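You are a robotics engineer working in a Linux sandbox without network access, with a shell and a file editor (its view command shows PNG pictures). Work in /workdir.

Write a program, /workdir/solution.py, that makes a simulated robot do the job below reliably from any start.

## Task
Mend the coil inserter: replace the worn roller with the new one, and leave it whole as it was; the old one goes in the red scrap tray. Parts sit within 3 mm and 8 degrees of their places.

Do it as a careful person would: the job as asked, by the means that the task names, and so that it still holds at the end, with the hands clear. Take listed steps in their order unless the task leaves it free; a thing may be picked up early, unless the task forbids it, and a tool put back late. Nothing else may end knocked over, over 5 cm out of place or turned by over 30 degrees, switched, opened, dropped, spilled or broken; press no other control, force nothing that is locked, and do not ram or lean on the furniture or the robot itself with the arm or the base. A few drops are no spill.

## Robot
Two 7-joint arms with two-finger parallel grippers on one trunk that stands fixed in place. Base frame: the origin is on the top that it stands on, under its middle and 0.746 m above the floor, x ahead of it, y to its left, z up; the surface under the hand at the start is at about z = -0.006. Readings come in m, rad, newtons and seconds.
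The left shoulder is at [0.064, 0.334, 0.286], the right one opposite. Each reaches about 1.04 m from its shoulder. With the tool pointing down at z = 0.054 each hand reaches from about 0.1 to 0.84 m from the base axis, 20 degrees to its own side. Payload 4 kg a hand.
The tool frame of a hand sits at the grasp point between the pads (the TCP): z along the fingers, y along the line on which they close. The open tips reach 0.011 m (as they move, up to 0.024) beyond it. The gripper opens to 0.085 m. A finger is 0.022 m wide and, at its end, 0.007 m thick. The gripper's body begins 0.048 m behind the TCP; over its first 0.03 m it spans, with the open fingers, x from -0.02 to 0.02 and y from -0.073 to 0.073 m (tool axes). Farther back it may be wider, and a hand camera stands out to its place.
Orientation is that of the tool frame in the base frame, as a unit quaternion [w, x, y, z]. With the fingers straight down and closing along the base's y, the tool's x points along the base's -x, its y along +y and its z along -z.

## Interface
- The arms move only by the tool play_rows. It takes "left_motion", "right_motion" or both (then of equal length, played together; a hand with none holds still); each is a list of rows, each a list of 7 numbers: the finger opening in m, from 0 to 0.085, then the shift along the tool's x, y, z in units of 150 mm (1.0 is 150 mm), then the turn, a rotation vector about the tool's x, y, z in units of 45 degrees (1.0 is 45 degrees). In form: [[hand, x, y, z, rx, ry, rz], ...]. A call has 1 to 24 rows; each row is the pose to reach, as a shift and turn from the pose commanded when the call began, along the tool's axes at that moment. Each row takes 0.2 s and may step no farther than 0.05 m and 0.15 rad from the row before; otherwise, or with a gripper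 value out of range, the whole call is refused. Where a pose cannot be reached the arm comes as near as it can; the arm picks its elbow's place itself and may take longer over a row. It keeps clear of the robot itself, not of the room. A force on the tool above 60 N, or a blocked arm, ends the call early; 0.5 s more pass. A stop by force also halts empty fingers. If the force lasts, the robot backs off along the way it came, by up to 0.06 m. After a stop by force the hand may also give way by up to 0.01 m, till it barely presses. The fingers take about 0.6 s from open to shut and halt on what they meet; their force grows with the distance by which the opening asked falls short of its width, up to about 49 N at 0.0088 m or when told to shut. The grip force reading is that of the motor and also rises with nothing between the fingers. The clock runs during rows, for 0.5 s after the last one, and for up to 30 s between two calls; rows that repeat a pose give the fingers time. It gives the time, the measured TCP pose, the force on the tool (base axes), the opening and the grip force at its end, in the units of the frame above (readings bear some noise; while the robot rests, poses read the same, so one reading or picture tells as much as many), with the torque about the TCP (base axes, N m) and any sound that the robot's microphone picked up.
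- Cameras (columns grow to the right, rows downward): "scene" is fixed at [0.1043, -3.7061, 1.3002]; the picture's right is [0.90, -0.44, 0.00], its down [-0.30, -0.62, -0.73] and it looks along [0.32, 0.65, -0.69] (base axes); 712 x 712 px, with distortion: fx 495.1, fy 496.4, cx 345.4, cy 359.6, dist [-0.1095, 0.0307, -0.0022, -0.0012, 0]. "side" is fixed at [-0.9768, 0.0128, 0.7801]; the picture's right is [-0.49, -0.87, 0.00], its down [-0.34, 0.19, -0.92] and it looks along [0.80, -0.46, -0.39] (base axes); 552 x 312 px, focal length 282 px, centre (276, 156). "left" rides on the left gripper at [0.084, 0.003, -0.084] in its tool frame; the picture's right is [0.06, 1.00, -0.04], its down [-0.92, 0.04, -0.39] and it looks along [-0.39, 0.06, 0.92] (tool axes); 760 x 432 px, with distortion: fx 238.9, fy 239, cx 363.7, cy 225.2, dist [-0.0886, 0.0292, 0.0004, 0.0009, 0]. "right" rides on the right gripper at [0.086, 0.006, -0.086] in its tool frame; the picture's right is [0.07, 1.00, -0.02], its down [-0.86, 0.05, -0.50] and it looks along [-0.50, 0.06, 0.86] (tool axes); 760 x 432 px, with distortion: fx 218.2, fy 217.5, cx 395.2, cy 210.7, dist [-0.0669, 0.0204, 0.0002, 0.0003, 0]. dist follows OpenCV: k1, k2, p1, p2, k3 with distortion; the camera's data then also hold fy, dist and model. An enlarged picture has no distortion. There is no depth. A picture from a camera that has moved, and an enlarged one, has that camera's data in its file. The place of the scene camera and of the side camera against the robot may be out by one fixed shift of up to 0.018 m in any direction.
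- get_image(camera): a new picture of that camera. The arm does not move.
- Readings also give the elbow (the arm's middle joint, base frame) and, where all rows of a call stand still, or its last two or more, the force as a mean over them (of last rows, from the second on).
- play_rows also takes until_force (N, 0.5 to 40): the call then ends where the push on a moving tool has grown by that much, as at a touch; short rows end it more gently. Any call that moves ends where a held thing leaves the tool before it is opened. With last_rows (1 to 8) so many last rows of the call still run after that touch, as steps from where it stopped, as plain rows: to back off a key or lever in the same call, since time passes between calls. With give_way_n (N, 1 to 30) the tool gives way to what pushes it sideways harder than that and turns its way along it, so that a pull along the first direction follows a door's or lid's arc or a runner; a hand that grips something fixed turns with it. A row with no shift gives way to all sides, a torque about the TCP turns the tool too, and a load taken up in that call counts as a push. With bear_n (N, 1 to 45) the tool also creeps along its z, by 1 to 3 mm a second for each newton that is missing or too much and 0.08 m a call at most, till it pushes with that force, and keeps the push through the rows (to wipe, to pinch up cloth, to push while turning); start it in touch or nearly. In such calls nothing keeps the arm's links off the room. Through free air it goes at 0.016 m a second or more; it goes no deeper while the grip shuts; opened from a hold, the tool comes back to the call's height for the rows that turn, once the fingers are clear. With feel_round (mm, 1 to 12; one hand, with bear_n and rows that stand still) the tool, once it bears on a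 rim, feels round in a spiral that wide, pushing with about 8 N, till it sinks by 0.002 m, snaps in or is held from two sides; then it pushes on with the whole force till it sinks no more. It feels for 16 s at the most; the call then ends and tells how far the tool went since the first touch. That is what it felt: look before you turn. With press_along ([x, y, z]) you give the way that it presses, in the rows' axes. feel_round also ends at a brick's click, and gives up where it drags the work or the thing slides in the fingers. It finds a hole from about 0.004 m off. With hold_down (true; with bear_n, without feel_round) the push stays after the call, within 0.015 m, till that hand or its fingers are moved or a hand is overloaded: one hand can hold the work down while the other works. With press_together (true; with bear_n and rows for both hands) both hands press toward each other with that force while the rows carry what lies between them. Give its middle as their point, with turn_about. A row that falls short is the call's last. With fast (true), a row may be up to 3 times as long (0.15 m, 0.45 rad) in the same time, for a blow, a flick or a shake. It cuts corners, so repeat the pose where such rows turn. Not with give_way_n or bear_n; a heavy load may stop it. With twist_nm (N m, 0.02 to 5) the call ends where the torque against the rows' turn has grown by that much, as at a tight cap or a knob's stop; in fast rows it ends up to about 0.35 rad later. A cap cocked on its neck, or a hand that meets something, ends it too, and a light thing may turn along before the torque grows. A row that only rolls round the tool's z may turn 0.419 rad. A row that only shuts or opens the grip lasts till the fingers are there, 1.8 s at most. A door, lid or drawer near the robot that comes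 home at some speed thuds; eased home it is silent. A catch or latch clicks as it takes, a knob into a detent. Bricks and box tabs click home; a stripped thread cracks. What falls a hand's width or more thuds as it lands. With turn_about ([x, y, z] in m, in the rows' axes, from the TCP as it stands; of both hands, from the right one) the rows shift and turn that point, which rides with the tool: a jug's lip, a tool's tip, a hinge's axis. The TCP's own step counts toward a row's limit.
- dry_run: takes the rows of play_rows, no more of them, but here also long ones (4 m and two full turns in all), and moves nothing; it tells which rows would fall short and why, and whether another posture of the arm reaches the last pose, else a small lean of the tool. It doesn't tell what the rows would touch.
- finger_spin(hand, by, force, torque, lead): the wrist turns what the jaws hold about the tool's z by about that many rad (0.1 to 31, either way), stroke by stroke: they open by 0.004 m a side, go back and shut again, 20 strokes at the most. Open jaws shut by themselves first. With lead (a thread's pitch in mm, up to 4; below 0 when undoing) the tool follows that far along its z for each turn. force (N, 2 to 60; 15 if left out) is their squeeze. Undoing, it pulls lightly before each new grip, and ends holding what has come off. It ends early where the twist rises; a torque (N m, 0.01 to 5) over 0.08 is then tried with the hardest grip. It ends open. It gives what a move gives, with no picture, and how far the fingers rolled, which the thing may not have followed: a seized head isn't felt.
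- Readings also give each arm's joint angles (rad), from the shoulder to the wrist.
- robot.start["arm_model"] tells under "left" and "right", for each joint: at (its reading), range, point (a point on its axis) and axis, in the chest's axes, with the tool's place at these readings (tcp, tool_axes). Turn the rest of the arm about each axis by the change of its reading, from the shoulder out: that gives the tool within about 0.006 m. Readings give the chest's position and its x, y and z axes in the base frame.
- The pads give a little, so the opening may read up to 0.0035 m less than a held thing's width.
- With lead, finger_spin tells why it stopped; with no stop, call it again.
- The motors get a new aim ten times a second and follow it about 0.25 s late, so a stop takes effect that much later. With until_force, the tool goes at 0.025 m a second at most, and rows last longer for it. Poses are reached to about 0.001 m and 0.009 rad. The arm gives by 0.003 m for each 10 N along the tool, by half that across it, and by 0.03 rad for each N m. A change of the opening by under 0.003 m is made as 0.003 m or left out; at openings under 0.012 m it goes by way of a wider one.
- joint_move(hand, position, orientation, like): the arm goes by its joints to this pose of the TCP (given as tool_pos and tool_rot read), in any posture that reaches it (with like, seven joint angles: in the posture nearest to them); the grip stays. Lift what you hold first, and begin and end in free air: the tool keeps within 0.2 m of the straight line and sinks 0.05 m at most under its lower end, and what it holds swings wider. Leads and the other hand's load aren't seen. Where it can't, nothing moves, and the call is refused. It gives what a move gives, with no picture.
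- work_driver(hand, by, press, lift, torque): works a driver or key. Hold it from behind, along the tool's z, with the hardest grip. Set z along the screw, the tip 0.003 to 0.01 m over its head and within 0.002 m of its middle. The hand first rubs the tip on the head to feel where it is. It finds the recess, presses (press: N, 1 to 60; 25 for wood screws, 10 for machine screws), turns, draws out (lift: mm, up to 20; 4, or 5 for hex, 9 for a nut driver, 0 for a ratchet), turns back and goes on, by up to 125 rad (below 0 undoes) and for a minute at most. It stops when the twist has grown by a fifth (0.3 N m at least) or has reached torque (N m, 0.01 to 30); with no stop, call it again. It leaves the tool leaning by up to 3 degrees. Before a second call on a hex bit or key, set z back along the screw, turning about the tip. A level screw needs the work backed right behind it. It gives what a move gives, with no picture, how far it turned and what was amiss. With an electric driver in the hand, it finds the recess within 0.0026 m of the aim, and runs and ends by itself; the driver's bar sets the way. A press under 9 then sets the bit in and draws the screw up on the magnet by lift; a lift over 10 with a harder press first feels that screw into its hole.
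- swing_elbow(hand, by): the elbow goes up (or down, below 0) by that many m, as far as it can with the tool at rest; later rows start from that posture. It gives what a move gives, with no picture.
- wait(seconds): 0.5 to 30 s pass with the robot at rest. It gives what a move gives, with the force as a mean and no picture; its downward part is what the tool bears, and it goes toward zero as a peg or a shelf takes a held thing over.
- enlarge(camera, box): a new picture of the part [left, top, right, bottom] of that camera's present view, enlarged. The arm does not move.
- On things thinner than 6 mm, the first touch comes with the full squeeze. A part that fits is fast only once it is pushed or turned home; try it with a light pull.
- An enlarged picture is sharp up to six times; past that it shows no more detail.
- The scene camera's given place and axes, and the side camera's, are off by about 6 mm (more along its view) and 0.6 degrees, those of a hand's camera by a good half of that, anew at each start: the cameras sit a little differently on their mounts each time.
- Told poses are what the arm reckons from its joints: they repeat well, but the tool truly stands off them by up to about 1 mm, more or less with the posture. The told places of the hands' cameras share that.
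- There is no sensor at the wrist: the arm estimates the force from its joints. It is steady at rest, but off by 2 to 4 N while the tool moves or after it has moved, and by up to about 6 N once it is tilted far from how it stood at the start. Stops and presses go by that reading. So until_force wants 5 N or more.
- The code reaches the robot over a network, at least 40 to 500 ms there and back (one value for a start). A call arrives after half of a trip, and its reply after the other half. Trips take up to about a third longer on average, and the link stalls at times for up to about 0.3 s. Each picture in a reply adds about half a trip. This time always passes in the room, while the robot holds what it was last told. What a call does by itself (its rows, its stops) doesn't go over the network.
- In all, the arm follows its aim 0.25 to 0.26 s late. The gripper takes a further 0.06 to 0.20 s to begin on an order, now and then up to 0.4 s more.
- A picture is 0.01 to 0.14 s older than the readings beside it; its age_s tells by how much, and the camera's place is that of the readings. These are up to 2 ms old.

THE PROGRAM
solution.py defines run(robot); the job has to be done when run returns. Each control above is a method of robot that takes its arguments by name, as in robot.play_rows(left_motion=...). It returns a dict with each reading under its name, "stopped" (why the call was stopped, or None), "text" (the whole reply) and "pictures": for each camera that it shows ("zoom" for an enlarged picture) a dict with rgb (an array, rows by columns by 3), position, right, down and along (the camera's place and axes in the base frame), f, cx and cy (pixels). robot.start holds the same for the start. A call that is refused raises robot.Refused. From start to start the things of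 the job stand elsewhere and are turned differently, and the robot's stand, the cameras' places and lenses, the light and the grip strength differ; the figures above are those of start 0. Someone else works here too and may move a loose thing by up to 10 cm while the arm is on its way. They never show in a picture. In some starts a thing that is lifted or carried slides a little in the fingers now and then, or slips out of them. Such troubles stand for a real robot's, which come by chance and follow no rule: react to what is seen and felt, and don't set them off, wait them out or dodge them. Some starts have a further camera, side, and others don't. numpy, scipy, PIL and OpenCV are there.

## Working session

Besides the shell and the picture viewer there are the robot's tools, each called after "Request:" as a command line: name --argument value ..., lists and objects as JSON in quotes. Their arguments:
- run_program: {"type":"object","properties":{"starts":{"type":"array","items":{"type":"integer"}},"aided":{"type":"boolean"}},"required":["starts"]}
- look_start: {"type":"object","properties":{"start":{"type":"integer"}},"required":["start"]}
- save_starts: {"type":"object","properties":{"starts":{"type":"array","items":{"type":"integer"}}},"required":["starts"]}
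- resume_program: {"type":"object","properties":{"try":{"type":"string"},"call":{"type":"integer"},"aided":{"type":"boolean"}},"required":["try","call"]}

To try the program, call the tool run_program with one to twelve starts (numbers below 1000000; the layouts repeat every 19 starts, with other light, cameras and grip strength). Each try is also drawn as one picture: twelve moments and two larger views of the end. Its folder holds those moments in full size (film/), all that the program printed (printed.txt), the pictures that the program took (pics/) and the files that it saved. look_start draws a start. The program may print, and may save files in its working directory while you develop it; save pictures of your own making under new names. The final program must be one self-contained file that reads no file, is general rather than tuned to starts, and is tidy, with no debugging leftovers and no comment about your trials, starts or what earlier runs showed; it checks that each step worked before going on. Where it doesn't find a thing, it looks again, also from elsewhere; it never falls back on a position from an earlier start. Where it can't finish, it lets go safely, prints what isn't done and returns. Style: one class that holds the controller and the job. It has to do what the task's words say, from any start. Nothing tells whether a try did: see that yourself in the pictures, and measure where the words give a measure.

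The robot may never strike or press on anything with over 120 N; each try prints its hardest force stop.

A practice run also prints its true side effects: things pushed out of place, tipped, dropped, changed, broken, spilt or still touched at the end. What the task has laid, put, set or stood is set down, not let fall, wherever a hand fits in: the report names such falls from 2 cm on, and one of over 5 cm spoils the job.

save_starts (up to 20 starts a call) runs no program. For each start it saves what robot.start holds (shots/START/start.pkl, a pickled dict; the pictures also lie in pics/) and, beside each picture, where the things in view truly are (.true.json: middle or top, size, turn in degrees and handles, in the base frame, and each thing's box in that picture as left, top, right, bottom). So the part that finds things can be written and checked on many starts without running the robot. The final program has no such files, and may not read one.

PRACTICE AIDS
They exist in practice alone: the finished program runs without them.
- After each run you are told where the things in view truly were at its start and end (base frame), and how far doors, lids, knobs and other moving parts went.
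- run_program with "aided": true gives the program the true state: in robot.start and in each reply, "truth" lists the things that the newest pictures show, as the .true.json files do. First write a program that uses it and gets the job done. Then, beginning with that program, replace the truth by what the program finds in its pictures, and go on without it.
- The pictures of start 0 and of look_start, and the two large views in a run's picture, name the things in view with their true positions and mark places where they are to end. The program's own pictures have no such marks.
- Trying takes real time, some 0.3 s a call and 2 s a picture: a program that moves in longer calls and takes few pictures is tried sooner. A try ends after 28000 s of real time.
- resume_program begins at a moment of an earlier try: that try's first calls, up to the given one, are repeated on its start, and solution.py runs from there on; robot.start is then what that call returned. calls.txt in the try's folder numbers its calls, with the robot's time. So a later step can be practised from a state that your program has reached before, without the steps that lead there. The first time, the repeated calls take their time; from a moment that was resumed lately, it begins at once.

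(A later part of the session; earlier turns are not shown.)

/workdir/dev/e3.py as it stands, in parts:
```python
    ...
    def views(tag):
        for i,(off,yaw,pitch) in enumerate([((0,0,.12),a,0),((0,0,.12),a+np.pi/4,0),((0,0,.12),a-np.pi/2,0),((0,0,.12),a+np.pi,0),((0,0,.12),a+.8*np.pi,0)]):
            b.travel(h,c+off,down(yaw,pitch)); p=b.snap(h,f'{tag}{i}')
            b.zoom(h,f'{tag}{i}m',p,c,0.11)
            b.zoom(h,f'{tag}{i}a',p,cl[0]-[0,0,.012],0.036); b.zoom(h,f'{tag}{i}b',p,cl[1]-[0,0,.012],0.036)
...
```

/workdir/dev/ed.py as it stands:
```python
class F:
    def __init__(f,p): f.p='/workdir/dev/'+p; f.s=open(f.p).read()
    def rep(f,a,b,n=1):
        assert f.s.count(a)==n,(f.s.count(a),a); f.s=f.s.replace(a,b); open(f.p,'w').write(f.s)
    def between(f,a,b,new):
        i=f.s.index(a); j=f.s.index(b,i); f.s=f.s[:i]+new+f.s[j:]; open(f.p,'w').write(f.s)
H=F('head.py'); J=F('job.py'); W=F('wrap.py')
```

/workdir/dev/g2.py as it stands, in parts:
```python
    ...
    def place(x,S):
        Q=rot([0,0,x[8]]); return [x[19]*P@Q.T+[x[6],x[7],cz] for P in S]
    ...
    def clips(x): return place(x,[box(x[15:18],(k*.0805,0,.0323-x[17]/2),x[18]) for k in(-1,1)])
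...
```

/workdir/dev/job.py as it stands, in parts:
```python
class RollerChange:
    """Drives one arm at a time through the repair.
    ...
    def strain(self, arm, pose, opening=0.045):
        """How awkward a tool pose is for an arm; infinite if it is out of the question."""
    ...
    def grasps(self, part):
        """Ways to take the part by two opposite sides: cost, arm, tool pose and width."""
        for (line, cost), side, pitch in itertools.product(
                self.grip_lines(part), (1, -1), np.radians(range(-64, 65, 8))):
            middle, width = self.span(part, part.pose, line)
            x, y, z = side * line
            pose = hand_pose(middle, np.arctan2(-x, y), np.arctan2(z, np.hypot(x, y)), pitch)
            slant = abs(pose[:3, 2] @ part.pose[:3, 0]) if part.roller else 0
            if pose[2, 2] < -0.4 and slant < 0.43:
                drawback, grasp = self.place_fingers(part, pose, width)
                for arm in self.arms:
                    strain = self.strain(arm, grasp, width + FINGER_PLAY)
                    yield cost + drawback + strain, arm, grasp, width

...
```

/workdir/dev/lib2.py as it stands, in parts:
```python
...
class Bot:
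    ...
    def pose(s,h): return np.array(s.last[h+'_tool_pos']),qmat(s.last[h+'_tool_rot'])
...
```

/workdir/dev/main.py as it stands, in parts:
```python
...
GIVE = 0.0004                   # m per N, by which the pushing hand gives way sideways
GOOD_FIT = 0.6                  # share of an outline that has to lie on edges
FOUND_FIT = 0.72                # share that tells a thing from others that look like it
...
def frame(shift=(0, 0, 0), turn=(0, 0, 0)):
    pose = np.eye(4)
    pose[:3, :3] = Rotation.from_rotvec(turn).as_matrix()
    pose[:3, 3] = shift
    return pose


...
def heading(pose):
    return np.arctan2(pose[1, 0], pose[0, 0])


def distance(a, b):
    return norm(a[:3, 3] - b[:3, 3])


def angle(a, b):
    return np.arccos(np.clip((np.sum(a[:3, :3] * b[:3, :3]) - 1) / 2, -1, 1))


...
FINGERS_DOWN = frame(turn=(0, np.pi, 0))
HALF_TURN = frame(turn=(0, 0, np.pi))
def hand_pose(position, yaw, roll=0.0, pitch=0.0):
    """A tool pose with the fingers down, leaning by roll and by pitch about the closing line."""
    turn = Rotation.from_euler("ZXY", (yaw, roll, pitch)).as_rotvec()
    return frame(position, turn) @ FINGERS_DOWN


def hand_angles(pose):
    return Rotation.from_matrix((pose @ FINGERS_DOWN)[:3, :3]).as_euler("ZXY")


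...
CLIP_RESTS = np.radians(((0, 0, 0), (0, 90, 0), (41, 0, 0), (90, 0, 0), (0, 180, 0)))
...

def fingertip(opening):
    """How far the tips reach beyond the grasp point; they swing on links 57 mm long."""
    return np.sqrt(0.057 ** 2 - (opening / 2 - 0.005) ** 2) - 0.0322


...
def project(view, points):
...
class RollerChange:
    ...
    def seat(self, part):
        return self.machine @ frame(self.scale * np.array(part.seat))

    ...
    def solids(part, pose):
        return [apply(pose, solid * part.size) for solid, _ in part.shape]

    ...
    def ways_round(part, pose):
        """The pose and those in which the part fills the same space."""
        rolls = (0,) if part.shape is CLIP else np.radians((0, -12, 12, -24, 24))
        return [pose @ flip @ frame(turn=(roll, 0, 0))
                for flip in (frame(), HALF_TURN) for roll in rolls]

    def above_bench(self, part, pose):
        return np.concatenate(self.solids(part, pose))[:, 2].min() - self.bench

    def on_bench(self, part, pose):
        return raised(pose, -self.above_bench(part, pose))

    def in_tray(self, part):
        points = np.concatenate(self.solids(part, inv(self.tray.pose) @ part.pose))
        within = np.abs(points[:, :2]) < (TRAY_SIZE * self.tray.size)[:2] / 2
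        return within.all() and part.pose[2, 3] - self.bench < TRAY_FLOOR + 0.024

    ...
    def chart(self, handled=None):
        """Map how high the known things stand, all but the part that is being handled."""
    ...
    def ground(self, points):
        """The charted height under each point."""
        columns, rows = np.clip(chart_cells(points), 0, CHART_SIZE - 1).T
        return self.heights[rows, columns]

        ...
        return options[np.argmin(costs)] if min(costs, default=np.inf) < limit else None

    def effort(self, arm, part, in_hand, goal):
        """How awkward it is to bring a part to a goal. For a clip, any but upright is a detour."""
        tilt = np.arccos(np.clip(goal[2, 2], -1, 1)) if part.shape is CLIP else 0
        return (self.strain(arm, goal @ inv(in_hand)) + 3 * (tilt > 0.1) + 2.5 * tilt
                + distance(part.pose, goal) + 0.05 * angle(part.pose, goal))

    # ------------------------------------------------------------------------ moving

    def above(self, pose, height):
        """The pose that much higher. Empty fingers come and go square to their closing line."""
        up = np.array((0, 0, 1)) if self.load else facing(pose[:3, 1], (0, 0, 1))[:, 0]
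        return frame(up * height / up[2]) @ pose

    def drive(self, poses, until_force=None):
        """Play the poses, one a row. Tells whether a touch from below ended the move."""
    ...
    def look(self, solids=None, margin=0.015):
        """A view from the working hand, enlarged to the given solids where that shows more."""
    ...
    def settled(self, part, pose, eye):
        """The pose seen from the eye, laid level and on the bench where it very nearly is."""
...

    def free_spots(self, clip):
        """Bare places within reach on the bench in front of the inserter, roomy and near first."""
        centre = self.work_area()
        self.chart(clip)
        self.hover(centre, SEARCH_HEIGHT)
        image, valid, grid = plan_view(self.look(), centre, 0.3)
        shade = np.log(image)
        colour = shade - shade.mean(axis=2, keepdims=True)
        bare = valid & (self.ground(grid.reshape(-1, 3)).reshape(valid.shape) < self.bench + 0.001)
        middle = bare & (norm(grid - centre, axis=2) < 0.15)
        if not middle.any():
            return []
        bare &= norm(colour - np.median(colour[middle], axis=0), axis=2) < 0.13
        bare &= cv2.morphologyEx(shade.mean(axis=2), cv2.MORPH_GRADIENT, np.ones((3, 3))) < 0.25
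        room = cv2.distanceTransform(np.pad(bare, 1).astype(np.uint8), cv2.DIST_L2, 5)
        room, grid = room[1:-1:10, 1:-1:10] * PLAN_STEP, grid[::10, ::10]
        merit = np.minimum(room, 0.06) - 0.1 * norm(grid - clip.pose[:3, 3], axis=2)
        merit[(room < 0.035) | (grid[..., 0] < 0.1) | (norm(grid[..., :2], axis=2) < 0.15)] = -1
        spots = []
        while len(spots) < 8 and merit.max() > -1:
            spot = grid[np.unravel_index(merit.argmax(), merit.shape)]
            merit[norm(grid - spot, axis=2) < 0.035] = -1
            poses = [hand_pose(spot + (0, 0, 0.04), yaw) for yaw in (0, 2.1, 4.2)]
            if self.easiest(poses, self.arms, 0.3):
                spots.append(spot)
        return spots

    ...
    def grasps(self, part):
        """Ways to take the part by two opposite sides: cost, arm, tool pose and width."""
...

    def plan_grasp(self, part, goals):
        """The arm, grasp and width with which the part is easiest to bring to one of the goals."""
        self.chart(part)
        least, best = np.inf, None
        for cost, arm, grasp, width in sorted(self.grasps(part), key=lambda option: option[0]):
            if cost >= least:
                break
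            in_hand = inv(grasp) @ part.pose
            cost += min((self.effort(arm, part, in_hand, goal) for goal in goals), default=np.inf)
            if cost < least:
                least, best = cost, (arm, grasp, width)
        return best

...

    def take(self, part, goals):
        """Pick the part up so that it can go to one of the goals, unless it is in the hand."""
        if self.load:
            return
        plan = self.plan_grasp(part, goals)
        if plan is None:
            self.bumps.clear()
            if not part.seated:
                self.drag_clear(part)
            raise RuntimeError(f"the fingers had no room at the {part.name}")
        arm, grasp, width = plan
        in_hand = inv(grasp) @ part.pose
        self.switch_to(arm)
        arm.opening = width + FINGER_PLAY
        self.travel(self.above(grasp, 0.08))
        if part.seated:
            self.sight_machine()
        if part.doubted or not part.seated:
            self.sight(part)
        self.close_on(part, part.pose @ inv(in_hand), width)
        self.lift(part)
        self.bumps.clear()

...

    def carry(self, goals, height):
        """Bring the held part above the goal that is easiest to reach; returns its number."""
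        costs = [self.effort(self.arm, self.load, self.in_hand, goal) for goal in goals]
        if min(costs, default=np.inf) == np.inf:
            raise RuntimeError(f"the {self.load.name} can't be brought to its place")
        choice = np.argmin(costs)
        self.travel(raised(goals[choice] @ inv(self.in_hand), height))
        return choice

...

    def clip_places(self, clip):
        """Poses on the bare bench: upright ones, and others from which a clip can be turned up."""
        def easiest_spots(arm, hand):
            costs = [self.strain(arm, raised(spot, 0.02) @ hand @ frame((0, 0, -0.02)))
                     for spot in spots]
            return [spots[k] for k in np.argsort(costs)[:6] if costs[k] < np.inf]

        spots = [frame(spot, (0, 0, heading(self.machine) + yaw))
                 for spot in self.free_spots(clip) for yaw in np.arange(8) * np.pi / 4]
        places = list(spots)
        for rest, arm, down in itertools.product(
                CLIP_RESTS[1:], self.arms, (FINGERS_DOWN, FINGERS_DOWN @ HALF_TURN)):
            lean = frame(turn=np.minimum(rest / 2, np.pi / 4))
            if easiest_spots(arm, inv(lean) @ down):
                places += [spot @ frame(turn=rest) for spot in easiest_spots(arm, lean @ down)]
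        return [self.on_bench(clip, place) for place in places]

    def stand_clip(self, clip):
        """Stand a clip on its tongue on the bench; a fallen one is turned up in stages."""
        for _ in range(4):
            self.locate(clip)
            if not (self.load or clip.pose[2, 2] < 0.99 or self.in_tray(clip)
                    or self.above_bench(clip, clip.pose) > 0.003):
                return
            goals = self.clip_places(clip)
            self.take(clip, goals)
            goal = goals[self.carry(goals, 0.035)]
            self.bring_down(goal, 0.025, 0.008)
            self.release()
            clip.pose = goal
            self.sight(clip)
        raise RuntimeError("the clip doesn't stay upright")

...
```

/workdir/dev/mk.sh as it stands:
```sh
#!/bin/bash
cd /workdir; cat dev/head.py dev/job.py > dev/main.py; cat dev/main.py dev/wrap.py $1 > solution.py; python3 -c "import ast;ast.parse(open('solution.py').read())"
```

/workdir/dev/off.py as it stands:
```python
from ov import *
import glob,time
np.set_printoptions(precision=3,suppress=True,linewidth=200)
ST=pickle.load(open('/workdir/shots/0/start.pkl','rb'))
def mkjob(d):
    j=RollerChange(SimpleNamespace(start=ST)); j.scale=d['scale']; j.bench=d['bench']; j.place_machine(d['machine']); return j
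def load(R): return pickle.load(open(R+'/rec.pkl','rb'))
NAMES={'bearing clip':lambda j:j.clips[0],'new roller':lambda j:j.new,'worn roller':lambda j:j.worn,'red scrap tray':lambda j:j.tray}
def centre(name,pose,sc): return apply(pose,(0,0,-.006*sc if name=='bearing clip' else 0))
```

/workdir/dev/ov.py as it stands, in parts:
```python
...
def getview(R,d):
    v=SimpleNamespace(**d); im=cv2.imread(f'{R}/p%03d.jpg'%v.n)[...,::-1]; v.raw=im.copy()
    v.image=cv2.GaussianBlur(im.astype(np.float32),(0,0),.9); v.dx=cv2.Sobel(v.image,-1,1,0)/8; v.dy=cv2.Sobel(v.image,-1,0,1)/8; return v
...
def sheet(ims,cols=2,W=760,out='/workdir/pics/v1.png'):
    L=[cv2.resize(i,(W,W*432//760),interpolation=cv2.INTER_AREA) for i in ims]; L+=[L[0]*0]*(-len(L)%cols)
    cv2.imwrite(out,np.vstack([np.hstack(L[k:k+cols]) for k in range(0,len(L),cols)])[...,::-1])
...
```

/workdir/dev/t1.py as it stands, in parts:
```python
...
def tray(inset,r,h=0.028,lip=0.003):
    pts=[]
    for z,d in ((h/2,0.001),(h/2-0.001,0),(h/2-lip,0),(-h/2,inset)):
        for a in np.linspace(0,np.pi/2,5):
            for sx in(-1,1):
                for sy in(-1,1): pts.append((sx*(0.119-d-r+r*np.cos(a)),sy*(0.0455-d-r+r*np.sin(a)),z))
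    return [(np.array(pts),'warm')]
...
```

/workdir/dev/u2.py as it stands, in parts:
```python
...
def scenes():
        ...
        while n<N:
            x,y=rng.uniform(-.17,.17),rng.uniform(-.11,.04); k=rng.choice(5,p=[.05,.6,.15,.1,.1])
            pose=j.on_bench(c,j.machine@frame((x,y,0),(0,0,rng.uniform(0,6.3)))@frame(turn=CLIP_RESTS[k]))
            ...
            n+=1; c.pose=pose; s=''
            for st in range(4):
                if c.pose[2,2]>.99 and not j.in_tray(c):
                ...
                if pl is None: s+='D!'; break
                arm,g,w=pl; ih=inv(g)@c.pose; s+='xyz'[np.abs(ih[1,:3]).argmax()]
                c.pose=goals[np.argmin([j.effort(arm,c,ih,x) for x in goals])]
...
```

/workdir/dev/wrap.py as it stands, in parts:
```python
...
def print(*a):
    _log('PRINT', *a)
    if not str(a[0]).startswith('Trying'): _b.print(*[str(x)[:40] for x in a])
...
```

```bash
cd /workdir/dev; cat > w1.py <<'E'
from off import *
import collections,warnings; warnings.simplefilter('ignore')
R='/workdir/runs/022_start97'; rec,views=load(R)
d=views[35]; print(d['where']); j=mkjob(d)
r=[r for r in rec if r['name']=='red scrap tray'][-1]; j.tray.pose=r['res']['pose']; j.tray.size=r['res']['size']; j.tray.astray=False
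j.worn.seated=False; j.worn.astray=True; j.new.seated=True; j.new.astray=False; j.new.pose=j.seat(j.new)
v=getview(R,d['view']); j.look=lambda *a,v=v,**k:v; j.hover=lambda *a,**k:True
c=j.clips[0]; c.seated=False; c.pose=j.settled(c,rec[121]['res']['pose'],rec[121]['views'][0]['eye'])
o=j.clips[1]; o.seated=False; o.pose=j.on_bench(o,frame((.346,-.234,0),(0,0,-.78)))
print(c.pose, j.bench, j.above_bench(c,c.pose))
goals=j.clip_places(c); print(collections.Counter(round(g[2,2],2) for g in goals))
j.chart(c)
G=sorted(j.grasps(c),key=lambda o:o[0])
for cost,arm,g,w in G:
    if cost<np.inf:
        ih=inv(g)@c.pose; e=[j.effort(arm,c,ih,x) for x in goals]
        print('%.2f'%cost,arm.name,np.degrees(hand_angles(g)).round(),round(w,3),'%.2f'%min(e),goals[np.argmin(e)][2,2].round(2))
E
python3 w1.py | head -70
```

```text
refit_clip/stand_clip/clip_places/free_spots
[[ 0.661 -0.75   0.     0.314]
 [-0.75  -0.661  0.    -0.202]
 [ 0.    -0.    -1.     0.004]
 [ 0.     0.     0.     1.   ]] -0.006319011945310211 0.003052830934762802
Counter({np.float64(1.0): 64, np.float64(0.0): 35, np.float64(0.75): 24, np.float64(-1.0): 12})
0.05 left [131.  -0.  -0.] 0.033 11.04 -1.0
0.19 left [131.  -0.  -8.] 0.033 11.19 -1.0
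0.19 left [131.  -0.   8.] 0.033 11.18 -1.0
0.44 left [131.  -0. -16.] 0.033 11.36 -1.0
0.60 right [131.  -0. -24.] 0.033 11.53 -1.0
0.62 left [41.  0. -0.] 0.015 11.02 -1.0
0.63 right [-49.   0. -24.] 0.033 11.55 -1.0
0.68 left [-139.    0.   -0.] 0.015 11.07 -1.0
0.70 left [-49.   0.  -0.] 0.033 10.99 -1.0
0.78 left [-49.   0.  -8.] 0.033 11.13 -1.0
0.79 left [41.  0.  8.] 0.015 11.16 -1.0
0.79 left [41.  0. -8.] 0.015 11.16 -1.0
0.80 right [-49.   0. -32.] 0.033 11.69 -1.0
0.80 right [131.  -0. -32.] 0.033 11.68 -1.0
0.85 left [-139.    0.   -8.] 0.015 11.21 -1.0
0.86 left [-139.    0.    8.] 0.015 11.22 -1.0
0.86 left [-49.   0.   8.] 0.033 11.17 -1.0
0.97 left [41.  0. 16.] 0.015 12.03 -1.0
0.98 left [ 41.   0. -16.] 0.015 11.30 -1.0
1.01 right [131.  -0. -40.] 0.033 11.82 -1.0
1.03 left [-139.    0.  -16.] 0.015 11.52 -1.0
1.05 right [-139.    0.  -16.] 0.015 11.36 -1.0
1.10 right [-49.   0.  24.] 0.033 inf 1.0
1.12 left [-139.    0.   16.] 0.015 11.44 -1.0
1.13 right [-49.   0. -40.] 0.033 11.83 -1.0
1.15 left [41.  0. 24.] 0.015 inf 1.0
1.34 left [-139.    0.  -24.] 0.015 11.92 -1.0
1.36 right [-139.    0.  -24.] 0.015 11.50 -1.0
1.38 right [-49.   0.  32.] 0.033 inf 1.0
1.43 right [131.  -0. -48.] 0.033 12.14 -1.0
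1.57 left [ 41.   0. -24.] 0.015 11.53 -1.0
1.78 left [-139.    0.   24.] 0.015 12.30 -1.0
```

```bash
cd /workdir/dev; cat > /tmp/e.py <<'E'
from ed import *
J.between('''        places = list(spots)
        for rest, arm, down''','''        return [self.on_bench(clip, place)''','''        places, overturned = list(spots), clip.pose[2, 2] < -0.3
        for rest, arm, down in itertools.product(CLIP_RESTS[1:4 + overturned], self.arms,
                                                 (FINGERS_DOWN, FINGERS_DOWN @ HALF_TURN)):
            lean = frame(turn=np.minimum(rest / 2, np.pi / 4))
            starts, ends = (easiest_spots(arm, turn @ down) for turn in (lean, inv(lean)))
            if starts and ends:
                places += [spot @ frame(turn=rest) for spot in starts]
                places += [spot @ frame(turn=rest) @ inv(lean @ lean) for spot in ends]
''')
J.rep('''or self.above_bench(clip, clip.pose) > 0.003):''','''or self.above_bench(clip, clip.pose) > 0.01):''')
E
PYTHONPATH=. python3 /tmp/e.py; ./mk.sh; sed -e 's/p=\[.05,.6,.15,.1,.1\]/p=[0,0,0,0,1]/; s/rng.uniform(-.11,.04)/rng.uniform(-.2,-.05)/; s/for st in range(4)/for st in range(6)/' u2.py > w2.py; time python3 w2.py 1 3
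```

```text
3 8 4:xyyyyy!(4,-57) | 2 8 | 1 8 4:yyyyyy!(42,-83) | 0 7 4:yyyyyy!(48,-72) 4:yyyyyy!(116,-124) 4:yyyyyy!(-120,-77) | 18 8 | 17 8 4:xyyyyy!(104,-55) 4:yyyyyy!(59,-62) | 16 8 | 15 7 4:D!(105,-149) | 14 8 | 13 8 4:xyyyyy!(160,-84) 4:yyyyyy!(2,-82) | 12 8 4:yyyyyy!(-70,-73) | 11 8 | 10 8 4:yyyyyy!(84,-134) | 9 8 | 8 8 4:xyyyyy!(123,-90) | 7 8 | 6 8 | 5 8 4:yyyyyy!(82,-102) | 4 8 | [(('down', 'D!'), 1), (('down', 'xxU'), 3), (('down', 'xxxU'), 1), (('down', 'xyyU'), 4), (('down', 'xyyyU'), 2), (('down', 'xyyyyU'), 1), (('down', 'xyyyyy!'), 4), (('down', 'yxxU'), 3), (('down', 'yyU'), 3), (('down', 'yyyU'), 15), (('down', 'yyyyU'), 10), (('down', 'yyyyyU'), 1), (('down', 'yyyyyy!'), 9)] 170.42199897766113
real	2m50.788s
user	3m19.940s
sys	0m0.171s
```

```bash
cd /workdir; grep -nE "TRUTH|PRINT|close_on/fingers|bring_down/lower|joint_move" runs/022_start90/log.txt | sed -E 's/(refit_clip|pull_clip|scrap_worn_roller|fit_new_roller|stand_clip|insert)\///g; s/ +/ /g; s/ F \[.*\] w/ w/; s/ j3,7.*//; s/bearing //' | cut -c1-110
```

```text
2: TRUTH new roller [0.18, 0.016, 0.017] -67.0 0
3: TRUTH clip [0.289, 0.028, 0.086] -85.0 0
4: TRUTH clip [0.304, -0.144, 0.086] -85.0 0
5: TRUTH worn roller [0.297, -0.058, 0.066] -85.0 0
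6: TRUTH red scrap tray [0.256, -0.239, 0.012] -99.0 0
66:35 59s take/close_on/fingers r [0.2894, 0.0284, 0.1119] [-85 0 0] w 0.0364 g50
73:40 68s bring_down/lower r [0.3689, 0.174, 0.0388] [-40 0 -1] w 0.0364 g50
77: TRUTH clip [0.369, 0.174, 0.013] -40.0 0
86:53 92s take/close_on/fingers l [0.3035, -0.1433, 0.1129] [94 0 0] w 0.0367 g50
93:58 100s bring_down/lower l [0.2071, -0.1256, 0.0395] [95 0 0] w 0.0367 g49
97: TRUTH clip [0.207, -0.127, 0.013] -85.0 0
103:67 110s take/close_on/fingers l [0.2964, -0.0571, 0.0832] [94 0 0] w 0.0364 g49
118:73 121s bring_down/lower l [0.2556, -0.2395, 0.0383] [171 0 0] w 0.0364 g50
123: TRUTH worn roller [0.256, -0.243, 0.02] -9.0 11
142:84 135s take/close_on/fingers l [0.1824, 0.0155, 0.0333] [112 6 -8] w 0.0364 g49
166:91 145s bring_down/lower l [0.2955, -0.0585, 0.0823] [95 -6 -8] w 0.0361 g49
170: TRUTH new roller [0.297, -0.057, 0.066] -85.0 11
186:104 169s take/close_on/fingers r [0.3715, 0.1738, 0.0394] [-40 0 0] w 0.0364 g50
192:PRINT Trying again: the clip has slipped out of the fingers
238:123 203s take/close_on/fingers l [0.1101, 0.0574, 0.0264] [133 0 -16] w 0.0364 g50
244:PRINT Trying again: the clip has slipped out of the fingers
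247: TRUTH clip [0.228, -0.1, 0.013] -141.0 180
386:145 240s take/close_on/fingers r [0.229, -0.0929, 0.0288] [-136 9 -8] w 0.0375 g49
390:147 242s take/close_on/fingers r [0.229, -0.093, 0.0288] [-136 9 -8] w 0.0448 g0
391:PRINT Trying again: the fingers missed the clip
532:166 278s take/close_on/fingers l [0.2261, -0.0976, 0.0271] [42 0 0] w 0.0364 g50
543:172 288s bring_down/lower l [0.1463, -0.0659, 0.0275] [139 0 0] w 0.0364 g50
547: TRUTH clip [0.147, -0.066, 0.013] -41.0 180
554:183 301s take/close_on/fingers l [0.1462, -0.0663, 0.027] [139 0 0] w 0.0364 g50
564:189 310s bring_down/lower l [0.1064, -0.1458, 0.0273] [139 0 0] w 0.0364 g50
568: TRUTH clip [0.107, -0.146, 0.013] -41.0 180
569: TRUTH clip [0.205, -0.128, 0.013] -88.0 0
576:200 324s take/close_on/fingers l [0.1062, -0.1463, 0.0271] [139 0 0] w 0.0364 g50
586:206 331s bring_down/lower l [0.1456, -0.1063, 0.0272] [139 0 0] w 0.0364 g50
596:217 344s take/close_on/fingers l [0.1453, -0.1063, 0.0274] [139 0 0] w 0.0364 g50
606:223 352s bring_down/lower l [0.1059, -0.1664, 0.0272] [-176 0 0] w 0.0364 g50
611:PRINT Trying again: the clip doesn't stay upright
619:236 374s take/close_on/fingers l [0.1269, -0.1639, 0.0234] [ 4 0 48] w 0.0364 g50
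629:242 385s bring_down/lower l [0.1467, -0.0846, 0.0234] [ 5 0 48] w 0.0364 g50
639:253 399s take/close_on/fingers l [0.126, -0.0853, 0.0274] [4 0 0] w 0.0364 g50
649:259 408s bring_down/lower l [0.1063, -0.1662, 0.0275] [ 4 0 -1] w 0.0364 g50
659:270 424s take/close_on/fingers l [0.1211, -0.1637, 0.029] [ 4 0 48] w 0.0364 g50
670:277 438s bring_down/lower l [0.1231, 0.1004, 0.0236] [139 0 -41] w 0.0364 g50
674: TRUTH clip [0.111, 0.111, 0.007] -41.0 90
687:294 483s take/travel/untangle joint_move r [0.1401, -0.547, 0.3701] [-160 0 0] w 0.0448 g0
688:PRINT Trying again: the arm fell short of its goal
694:PRINT Trying again: the arm fell short of its goal
700:PRINT Trying again: the arm fell short of its goal
708:PRINT Trying again: the arm fell short of its goal
715:322 537s take/close_on/fingers r [0.1059, 0.1142, 0.0265] [-41 0 0] w 0.0364 g50
725:328 546s bring_down/lower r [0.1865, 0.0534, 0.0268] [-131 0 -1] w 0.0364 g50
729: TRUTH clip [0.182, 0.048, 0.007] -131.0 90
737:340 563s take/close_on/fingers r [0.1964, 0.066, 0.0265] [-131 0 -40] w 0.0364 g50
750:349 580s bring_down/lower r [0.1255, 0.1552, 0.0362] [ 4 0 50] w 0.0364 g50
754: TRUTH clip [0.106, 0.154, 0.013] 4.0 0
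755: TRUTH clip [0.205, -0.128, 0.013] -88.0 0
761:358 591s take/close_on/fingers r [0.1057, 0.1531, 0.0394] [4 0 0] w 0.0364 g49
774:366 602s bring_down/lower r [0.2892, 0.0284, 0.114] [-86 0 -1] w 0.0364 g50
775:367 604s bring_down/lower r [0.2891, 0.0284, 0.1139] [-86 0 -1] w 0.0364 g50
779: TRUTH clip [0.289, 0.028, 0.088] -86.0 0
803:394 646s take/close_on/fingers l [0.2022, -0.1272, 0.0374] [91 0 0] w 0.0367 g49
817:403 656s bring_down/lower l [0.3027, -0.1431, 0.1124] [95 0 0] w 0.0367 g50
821: TRUTH clip [0.304, -0.144, 0.088] -85.0 0
836:PRINT The new roller is in, both clips are home and the worn roller is in the tray.
```

```bash
cd /workdir/dev; python3 -c "
from off import *
print(np.array(ST['arm_model']['left']['range']).T); j=RollerChange(SimpleNamespace(start=ST)); print(j.arms[0].links, j.arms[0].shoulder)
a=j.arms[0]
for r in (.2,.25,.3,.35,.4,.45,.5,.55,.6):
    s=''
    for az in range(0,360,30):
        best=0
        for lean in range(0,66,5):
            p=a.shoulder*(1,1,0)+(r,0,.03)
            if min(j.strain(a,hand_pose(p,np.radians(az),0,np.radians(lean))@f) for f in (frame(),HALF_TURN))<np.inf: best=lean
        s+='%4d'%best
    print(r,s)
"
sed -i 's/np.radians(range(-64, 65, 8))/np.radians(range(-63, 64, 9))/' job.py; ./mk.sh
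sed -i "s/s+='xyz'\[np.abs(ih\[1,:3\]).argmax()\]/s+='xyz'[np.abs(ih[1,:3]).argmax()].replace('y','Y' if c.pose[2,2]<-.5 else 'y').replace('x','X' if c.pose[2,2]<-.5 else 'x')/" w2.py; time python3 w2.py 1 3
```

```text
[[-3.054 -2.199 -3.054  0.035 -3.054 -2.042 -3.054]
 [ 3.054  2.199  3.054  2.531  3.054  2.042  3.054]]
[0.421 0.314 0.31 ] [0.064 0.334 0.286]
0.2    0  50  50  50   0   0   0   0   0  50  50  50
0.25   50  50  50  50   0   0   0   0   0  50  50  50
0.3   50  50  50  50  50   0   0   0  50  50  50  50
0.35   50  50  65  50  50   0   0   0  50  50  65  50
0.4   45  50  65  65  50   0   0   0  50  65  65  50
0.45   40  45  65  65  50   5   0   5  50  65  65  45
0.5   30  35  55  65  60   5   5   5  60  65  55  35
0.55   25  30  45  65  65  10  10  10  65  65  45  30
0.6   15  20  35  65  65  40  15  40  65  65  35  20
3 8 4:XYYYYY!(4,-57) | 2 8 4:YYYYYY!(-58,-82) | 1 8 4:YYYYYY!(42,-83) | 0 7 4:YYYYYY!(48,-72) 4:YYYYYY!(116,-124) 4:YYYYYY!(-120,-77) | 18 8 | 17 8 4:XYYYYY!(104,-55) 4:YYYYYy!(59,-62) | 16 8 | 15 7 4:XYYYYY!(52,-135) 4:D!(105,-149) | 14 8 | 13 8 4:XYYYYY!(160,-84) 4:YYYYYY!(2,-82) | 12 8 4:YYYYYY!(-70,-73) | 11 8 | 10 8 | 9 8 | 8 8 4:XYYYYY!(123,-90) | 7 8 | 6 8 4:YYYYYY!(58,-73) | 5 8 4:YYYYYY!(82,-102) | 4 8 | [(('down', 'D!'), 1), (('down', 'XYYYYY!'), 5), (('down', 'XYYyyU'), 1), (('down', 'XYyU'), 5), (('down', 'XYyyU'), 2), (('down', 'XxU'), 3), (('down', 'YXxU'), 2), (('down', 'YYYYYY!'), 9), (('down', 'YYYYYy!'), 1), (('down', 'YYYyU'), 1), (('down', 'YYyU'), 15), (('down', 'YYyyU'), 5), (('down', 'YyU'), 3), (('down', 'YyyU'), 4)] 159.06680178642273
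real	2m39.362s
user	3m8.512s
sys	0m0.168s
```

```bash
cd /workdir/dev; cat > w3.py <<'E'
from u2 import *
for L,j in scenes():
    if L not in (0,1): continue
    c=j.clips[0]; c.seated=False
    c.pose=j.on_bench(c,j.machine@frame((.048,-.08,0),(0,0,1.))@frame(turn=CLIP_RESTS[4]))
    print(L,j.machine[:2,3],np.degrees(heading(j.machine)))
    for st in range(3):
        goals=j.clip_places(c); print(np.array(j.free_spots(c))[:,:2].round(2).tolist(),dict(collections.Counter(round(float(g[2,2]),2) for g in goals)))
        j.chart(c)
        for cost,arm,g,w in sorted(j.grasps(c),key=lambda o:o[0]):
            if cost<np.inf and g[2,2]>-.85:
                ih=inv(g)@c.pose; e=[j.effort(arm,c,ih,x) for x in goals]
                print('   %.2f'%cost,arm.name,np.degrees(hand_angles(g)).round(),round(w,3),'%.2f'%min(e),goals[np.argmin(e)][2,2].round(2))
        arm,g,w=j.plan_grasp(c,goals); ih=inv(g)@c.pose
        c.pose=goals[np.argmin([j.effort(arm,c,ih,x) for x in goals])]; print('->',c.pose[:3,3],c.pose[2,2],np.degrees(heading(c.pose)))
    if L==0: break
E
python3 w3.py
```

```text
1 [ 0.337 -0.124] -94.74689234837432
[[0.23, -0.18], [0.23, -0.14], [0.19, -0.18], [0.19, -0.14], [0.23, -0.1], [0.19, -0.1], [0.15, -0.18], [0.15, -0.14]] {1.0: 123, 0.0: 47, 0.75: 24, -1.0: 12}
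-> [ 0.227 -0.135  0.003] -0.9999999999999999 -4.74689234837434
[[0.23, -0.14], [0.23, -0.18], [0.19, -0.14], [0.23, -0.1], [0.19, -0.18], [0.19, -0.1], [0.15, -0.14], [0.23, -0.06]] {1.0: 127, 0.0: 58, 0.75: 24, -1.0: 19}
   1.51 right [-95.   0. -36.] 0.016 11.58 -1.0
   1.75 right [-95.   0. -45.] 0.016 11.74 -1.0
   2.79 left [ -5.   0. -36.] 0.035 10.83 0.0
   3.04 left [ -5.   0. -45.] 0.035 8.34 0.0
   3.08 left [175.   0.  36.] 0.035 11.97 -1.0
   3.48 left [175.   0.  45.] 0.035 7.94 0.0
   3.87 left [175.   0.  54.] 0.035 7.78 0.0
-> [ 0.227 -0.135  0.003] -0.9999999999999999 -4.74689234837434
[[0.23, -0.14], [0.23, -0.18], [0.19, -0.14], [0.23, -0.1], [0.19, -0.18], [0.19, -0.1], [0.15, -0.14], [0.23, -0.06]] {1.0: 127, 0.0: 58, 0.75: 24, -1.0: 19}
   1.51 right [-95.   0. -36.] 0.016 11.58 -1.0
   1.75 right [-95.   0. -45.] 0.016 11.74 -1.0
   2.79 left [ -5.   0. -36.] 0.035 10.83 0.0
   3.04 left [ -5.   0. -45.] 0.035 8.34 0.0
   3.08 left [175.   0.  36.] 0.035 11.97 -1.0
   3.48 left [175.   0.  45.] 0.035 7.94 0.0
   3.87 left [175.   0.  54.] 0.035 7.78 0.0
-> [ 0.227 -0.135  0.003] -0.9999999999999999 -4.74689234837434
0 [ 0.291 -0.144] -56.27440071987812
[[0.16, -0.12], [0.2, -0.16], [0.12, -0.12], [0.24, -0.2], [0.3, -0.28], [0.16, -0.08]] {1.0: 92, 0.0: 26, 0.75: 24, -1.0: 6}
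-> [ 0.2   -0.165  0.003] -0.9999999999999998 -11.274400719878134
[[0.16, -0.12], [0.2, -0.16], [0.12, -0.12], [0.24, -0.2], [0.16, -0.08], [0.3, -0.28]] {1.0: 92, 0.0: 26, 0.75: 24, -1.0: 6}
-> [ 0.2   -0.165  0.003] -0.9999999999999998 -11.274400719878134
[[0.16, -0.12], [0.2, -0.16], [0.12, -0.12], [0.24, -0.2], [0.16, -0.08], [0.3, -0.28]] {1.0: 92, 0.0: 26, 0.75: 24, -1.0: 6}
-> [ 0.2   -0.165  0.003] -0.9999999999999998 -11.274400719878134
```

```bash
cd /workdir/dev; cat > /tmp/e.py <<'E'
from ed import *
H.rep('''

def fingertip(opening):''','''
# Tool poses on a clip: on its ends or on its sides, and from every eighth of a turn about them.
CLIP_HOLDS = [hand_pose((0, 0, 0), yaw, 0, pitch) @ frame((0, 0, -0.022))
              for yaw in np.arange(4) * np.pi / 2 for pitch in np.arange(8) * np.pi / 4]


def fingertip(opening):'''[1:])
J.between('''    def effort(self, arm''','''    # ------------------------------------------------------------------------ moving''','''    def efforts(self, arm, part, in_hand, goals):
        """How awkward it is to bring a part, so held, to each of the goals."""
        return np.array([self.strain(arm, goal @ inv(in_hand)) + distance(part.pose, goal)
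                         + 0.05 * angle(part.pose, goal) for goal in goals])

''')
J.rep('''    def plan_grasp(self, part, goals):''','''    def plan_grasp(self, part, goals, detours):''')
J.rep('''            in_hand = inv(grasp) @ part.pose
            cost += min((self.effort(arm, part, in_hand, goal) for goal in goals), default=np.inf)
''','''            cost += min(self.efforts(arm, part, inv(grasp) @ part.pose, goals) + detours)
''')
J.rep('''    def take(self, part, goals):''','''    def take(self, part, goals, detours=0):''')
J.rep('''plan = self.plan_grasp(part, goals)''','''plan = self.plan_grasp(part, goals, detours)''')
J.rep('''    def carry(self, goals, height):''','''    def carry(self, goals, height, detours=0):''')
J.rep('''        costs = [self.effort(self.arm, self.load, self.in_hand, goal) for goal in goals]
        if min(costs, default=np.inf) == np.inf:''','''        costs = self.efforts(self.arm, self.load, self.in_hand, goals) + detours
        if costs.min() == np.inf:''')
J.between('''    def clip_places(self, clip):''','''    def stand_clip''','''    def clip_places(self, clip):
        """Poses for a clip on the bare bench, and the effort of getting it upright from each."""
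        fallen = clip.pose[2, 2] < 0.99
        places = [self.on_bench(clip, frame(spot, (0, 0, yaw)) @ frame(turn=rest))
                  for spot in self.free_spots(clip, *((16, 0.055) if fallen else (8, 0.035)))
                  for yaw in heading(self.machine) + np.arange(8) * np.pi / 4
                  for rest in (CLIP_RESTS if fallen else CLIP_RESTS[:1])]
        if not places:
            raise RuntimeError("no bare place for the clip is in sight")
        detours = np.array([0 if place[2, 2] > 0.99 else 30 for place in places])
        if fallen:
            strains = np.array([[self.strain(arm, place @ hold) for place in places]
                                for arm in self.arms for hold in CLIP_HOLDS])
            for _ in range(3):
                onward = (strains + detours).min(axis=1, keepdims=True)
                detours = np.minimum(detours, (REGRASP + strains + onward).min(axis=0))
        return places, detours

''')
J.rep('''            goals = self.clip_places(clip)
            self.take(clip, goals)
            goal = goals[self.carry(goals, 0.035)]
''','''            goals, detours = self.clip_places(clip)
            self.take(clip, goals, detours)
            goal = goals[self.carry(goals, 0.035, detours)]
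''')
J.rep('''    def free_spots(self, clip):''','''    def free_spots(self, clip, count, spacing):''')
J.rep('''len(spots) < 8 and''','''len(spots) < count and''')
J.rep('''merit[norm(grid - spot, axis=2) < 0.035] = -1''','''merit[norm(grid - spot, axis=2) < spacing] = -1''')
H.rep('''GOOD_FIT = 0.6 ''','''REGRASP = 3                     # awkwardness of setting a part down and taking it anew
GOOD_FIT = 0.6 ''')
E
PYTHONPATH=. python3 /tmp/e.py; ./mk.sh
cat > w2.py <<'E'
from u2 import *
rng=np.random.default_rng(int(sys.argv[1])); N=int(sys.argv[2]); P=eval(sys.argv[3]); tot=collections.Counter(); t0=time.time(); worst=[]
for L,j in scenes():
    c=j.clips[0]; c.seated=False; n=0; out=[]
    while n<N:
        x,y=rng.uniform(-.17,.17),rng.uniform(-.2,-.05); k=rng.choice(5,p=P)
        pose=j.on_bench(c,j.machine@frame((x,y,0),(0,0,rng.uniform(0,6.3)))@frame(turn=CLIP_RESTS[k]))
        j.chart(c); Q=np.concatenate(j.solids(c,pose))
        if (j.ground(Q)>j.bench+.001).any(): continue
        n+=1; c.pose=pose; s=''
        for st in range(5):
            if c.pose[2,2]>.99 and not j.in_tray(c):
                s+='U' if j.plan_grasp(c,j.ways_round(c,j.seat(c)),0) else 'u!'; break
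            goals,det=j.clip_places(c); pl=j.plan_grasp(c,goals,det)
            if pl is None: s+='D!'; break
            arm,g,w=pl; ih=inv(g)@c.pose; ch='xyz'[np.abs(ih[1,:3]).argmax()]; s+=ch.upper() if c.pose[2,2]<-.5 else ch
            c.pose=goals[np.argmin(j.efforts(arm,c,ih,goals)+det)]; worst.append(max(j.strain(arm,g,w+.009),j.strain(arm,c.pose@inv(ih))))
            c.pose=frame((*rng.normal(0,.0015,2),0))@c.pose
        else: s+='!'
        tot[('up','side','lean','end','down')[k],s]+=1
        if '!' in s: out.append('%d:%s(%.0f,%.0f)'%(k,s,x*1e3,y*1e3))
    print(L,*out,end=' | ')
print(sorted(tot.items()),time.time()-t0,np.percentile(worst,[50,80,90,100]))
E
(python3 w2.py 1 2 "[0,0,0,0,1]" > /tmp/a.txt &  python3 w2.py 2 2 "[0,.7,.1,.2,0]" > /tmp/b.txt; wait; cat /tmp/a.txt /tmp/b.txt)
```

```text
3 | 2 | 1 | 0 4:YYYYY!(121,-71) 4:YYYYY!(-119,-128) | 18 | 17 | 16 | 15 | 14 | 13 | 12 | 11 | 10 | 9 | 8 4:YYYXx!(127,-137) | 7 | 6 | 5 | 4 | [(('down', 'XXxU'), 3), (('down', 'XYyU'), 2), (('down', 'XxU'), 12), (('down', 'YXxU'), 6), (('down', 'YYYXx!'), 1), (('down', 'YYYYY!'), 2), (('down', 'YYyU'), 3), (('down', 'YyU'), 9)] 275.25709533691406 [1.211 1.925 3.306 4.291]
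3 | 2 | 1 | 0 1:yyyyy!(135,-75) 1:D!(149,-87) | 18 | 17 | 16 | 15 | 14 | 13 | 12 | 11 | 10 | 9 | 8 | 7 | 6 | 5 | 4 | [(('end', 'xU'), 3), (('end', 'xxU'), 3), (('end', 'xyU'), 1), (('lean', 'xU'), 2), (('lean', 'yU'), 1), (('side', 'D!'), 1), (('side', 'yU'), 10), (('side', 'yyU'), 13), (('side', 'yyyyy!'), 1), (('side', 'zyU'), 3)] 158.3695809841156 [0.908 1.322 1.486 3.907]
```

```bash
cd /workdir/dev; cat > w3.py <<'E'
from u2 import *
ims=[]
for L,j in scenes():
    if L not in (0,8): continue
    c=j.clips[0]; c.seated=False
    c.pose=j.on_bench(c,j.machine@frame((.135,-.075,0),(0,0,1.))@frame(turn=CLIP_RESTS[1]))
    print(L,j.machine[:2,3],np.degrees(heading(j.machine)))
    goals,det=j.clip_places(c); sp=np.array(j.free_spots(c,16,.055))
    print(np.c_[sp[:,:2],det.reshape(len(sp),8,5).min(1)].round(2))
    v=j.look(); im=(255*(v.raw/255.)**.7).astype(np.uint8)
    for p in project(v,sp): cv2.circle(im,tuple(int(x) for x in p),4,(0,255,0),-1)
    ims.append(im)
    h=(np.clip((j.heights-j.bench)/.3,0,1)**.5*255).astype(np.uint8)[::-1,::-1].T[250:932,200:1400]; h=np.dstack([h]*3).copy()
    for p in sp: cv2.circle(h,(int(600-p[1]*1000),int(550-p[0]*1000)),6,(0,255,0),-1)
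    ims.append(h)
sheet(ims,2,740)
E
python3 w3.py
```

```text
0 [ 0.291 -0.144] -56.27440071987812
[[ 0.3  -0.28  0.   30.    4.15 30.   30.  ]
 [ 0.16 -0.12  0.   30.    4.15 30.   30.  ]
 [ 0.2  -0.16  0.   30.    4.15 30.   30.  ]
 [ 0.26 -0.32  0.   30.    4.06 30.   30.  ]
 [ 0.24 -0.2   0.   30.    4.15 30.   30.  ]]
8 [ 0.366 -0.065] -87.73092571740546
[[ 0.26 -0.17  0.    4.91  3.9   4.88 12.26]
 [ 0.22 -0.21  0.    4.91  3.9   4.86 12.26]
 [ 0.26 -0.11  0.    6.89  3.9   6.86 12.  ]
 [ 0.2  -0.15  0.    4.91  3.79  4.88  9.93]
 [ 0.2  -0.09  0.    5.16  3.78  4.88 10.04]
 [ 0.26 -0.05  0.    4.9   3.76  4.87 10.25]
 [ 0.14 -0.15  0.    4.91  3.79  4.88  9.88]
 [ 0.14 -0.09  0.    4.91  3.78  4.88  9.98]
 [ 0.2   0.17  0.    4.9   3.77  4.88 10.  ]
 [ 0.44  0.19  0.    4.91  3.75  4.86  9.79]
 [ 0.28  0.19  0.    4.9   3.76  4.87  9.89]]
```

View /workdir/pics/v1.png

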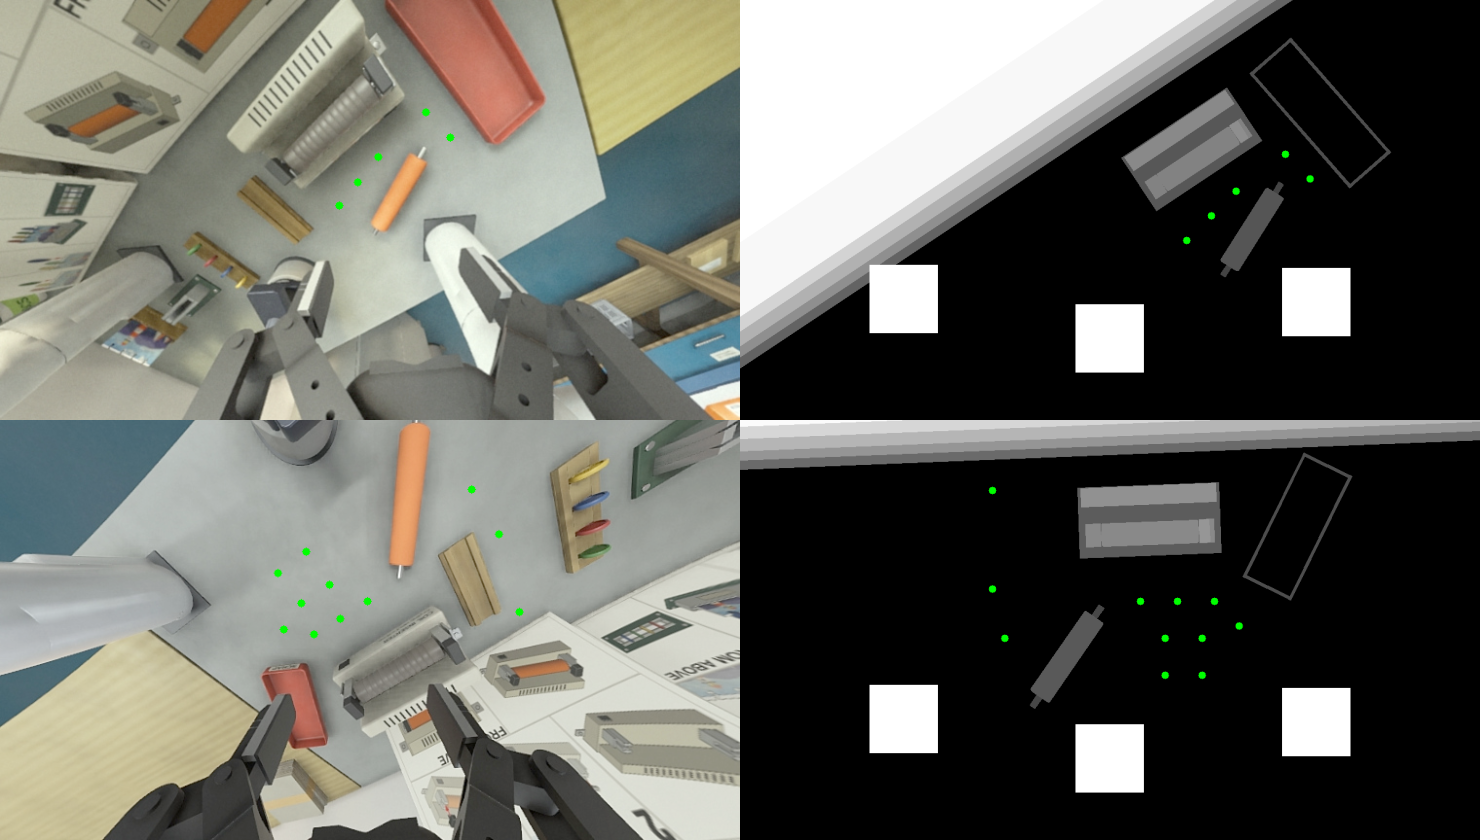

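```bash
cd /workdir/dev; sed -i 's/    c=j.clips\[0\]; c.seated=False/    j.new.pose=j.seat(j.new); c=j.clips[0]; c.seated=False/' w3.py w2.py; sed -i 's/    if L not in (0,8): continue//; s/    print(np.c_\[sp.*/    D=det.reshape(len(sp),8,5); print("   ",len(sp),D.min((0,1)).round(1),(D<30).sum((0,1)))/; s/print(L,j.machine\[:2,3\],np.degrees(heading(j.machine)))/print(L,j.machine[:2,3],round(np.degrees(heading(j.machine))),end="")/' w3.py; python3 w3.py
```

```text
3 [ 0.323 -0.103] -89    13 [ 0.   5.   3.8  4.9 10.4] [104 100 101 102 104]
2 [ 0.385 -0.137] -46    9 [ 0.   4.8  3.7  4.7 11. ] [72 72 71 72 72]
1 [ 0.337 -0.124] -95    12 [ 0.   5.   3.8  5.  10.1] [96 94 95 96 96]
0 [ 0.291 -0.144] -56    5 [ 0.   7.   4.1  6.9 19.3] [40 40 39 40  4]
18 [ 0.291 -0.057] -51    9 [ 0.   4.8  3.7  4.7 10.7] [72 70 68 70 72]
17 [ 0.343 -0.091] -81    13 [ 0.   4.9  3.7  4.8 10.1] [104 104 104 104 104]
16 [ 0.357 -0.096] -96    10 [ 0.   5.   3.8  4.9 10.4] [80 80 80 80 80]
15 [ 0.322 -0.249] -86    3 [ 0.   5.   3.8  5.  12.2] [24 24 23 24 24]
14 [ 0.297 -0.057] -85    4 [ 0.   5.   3.8  5.  12.1] [32 26 28 28 27]
13 [ 0.332 -0.05 ] -76    11 [ 0.   4.9  3.7  4.9 10.3] [88 76 83 84 80]
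12 [ 0.341 -0.138] -89    9 [ 0.   5.   3.8  4.9 10.7] [72 70 72 72 72]
11 [ 0.312 -0.028] -77    11 [ 0.   4.8  3.8  4.7 10.1] [88 84 84 84 88]
10 [ 0.297 -0.082] -50    7 [ 0.   5.1  3.8  5.  13.2] [56 50 52 52 13]
9 [ 0.361 -0.054] -76    11 [ 0.   5.   3.8  4.9 10.2] [88 82 85 84 84]
8 [ 0.366 -0.065] -88    11 [0.  4.9 3.8 4.9 9.8] [88 82 88 88 84]
7 [ 0.349 -0.061] -88    9 [ 0.   5.   3.8  4.9 12. ] [72 72 72 72 72]
6 [ 0.335 -0.059] -87    9 [ 0.   5.1  3.8  5.  10.1] [72 70 71 72 72]
5 [ 0.344 -0.12 ] -97    13 [ 0.   5.   3.8  4.9 10. ] [104 100 103 102 104]
4 [ 0.344 -0.047] -80    10 [ 0.   4.9  3.8  4.8 10.4] [80 74 76 76 80]
```

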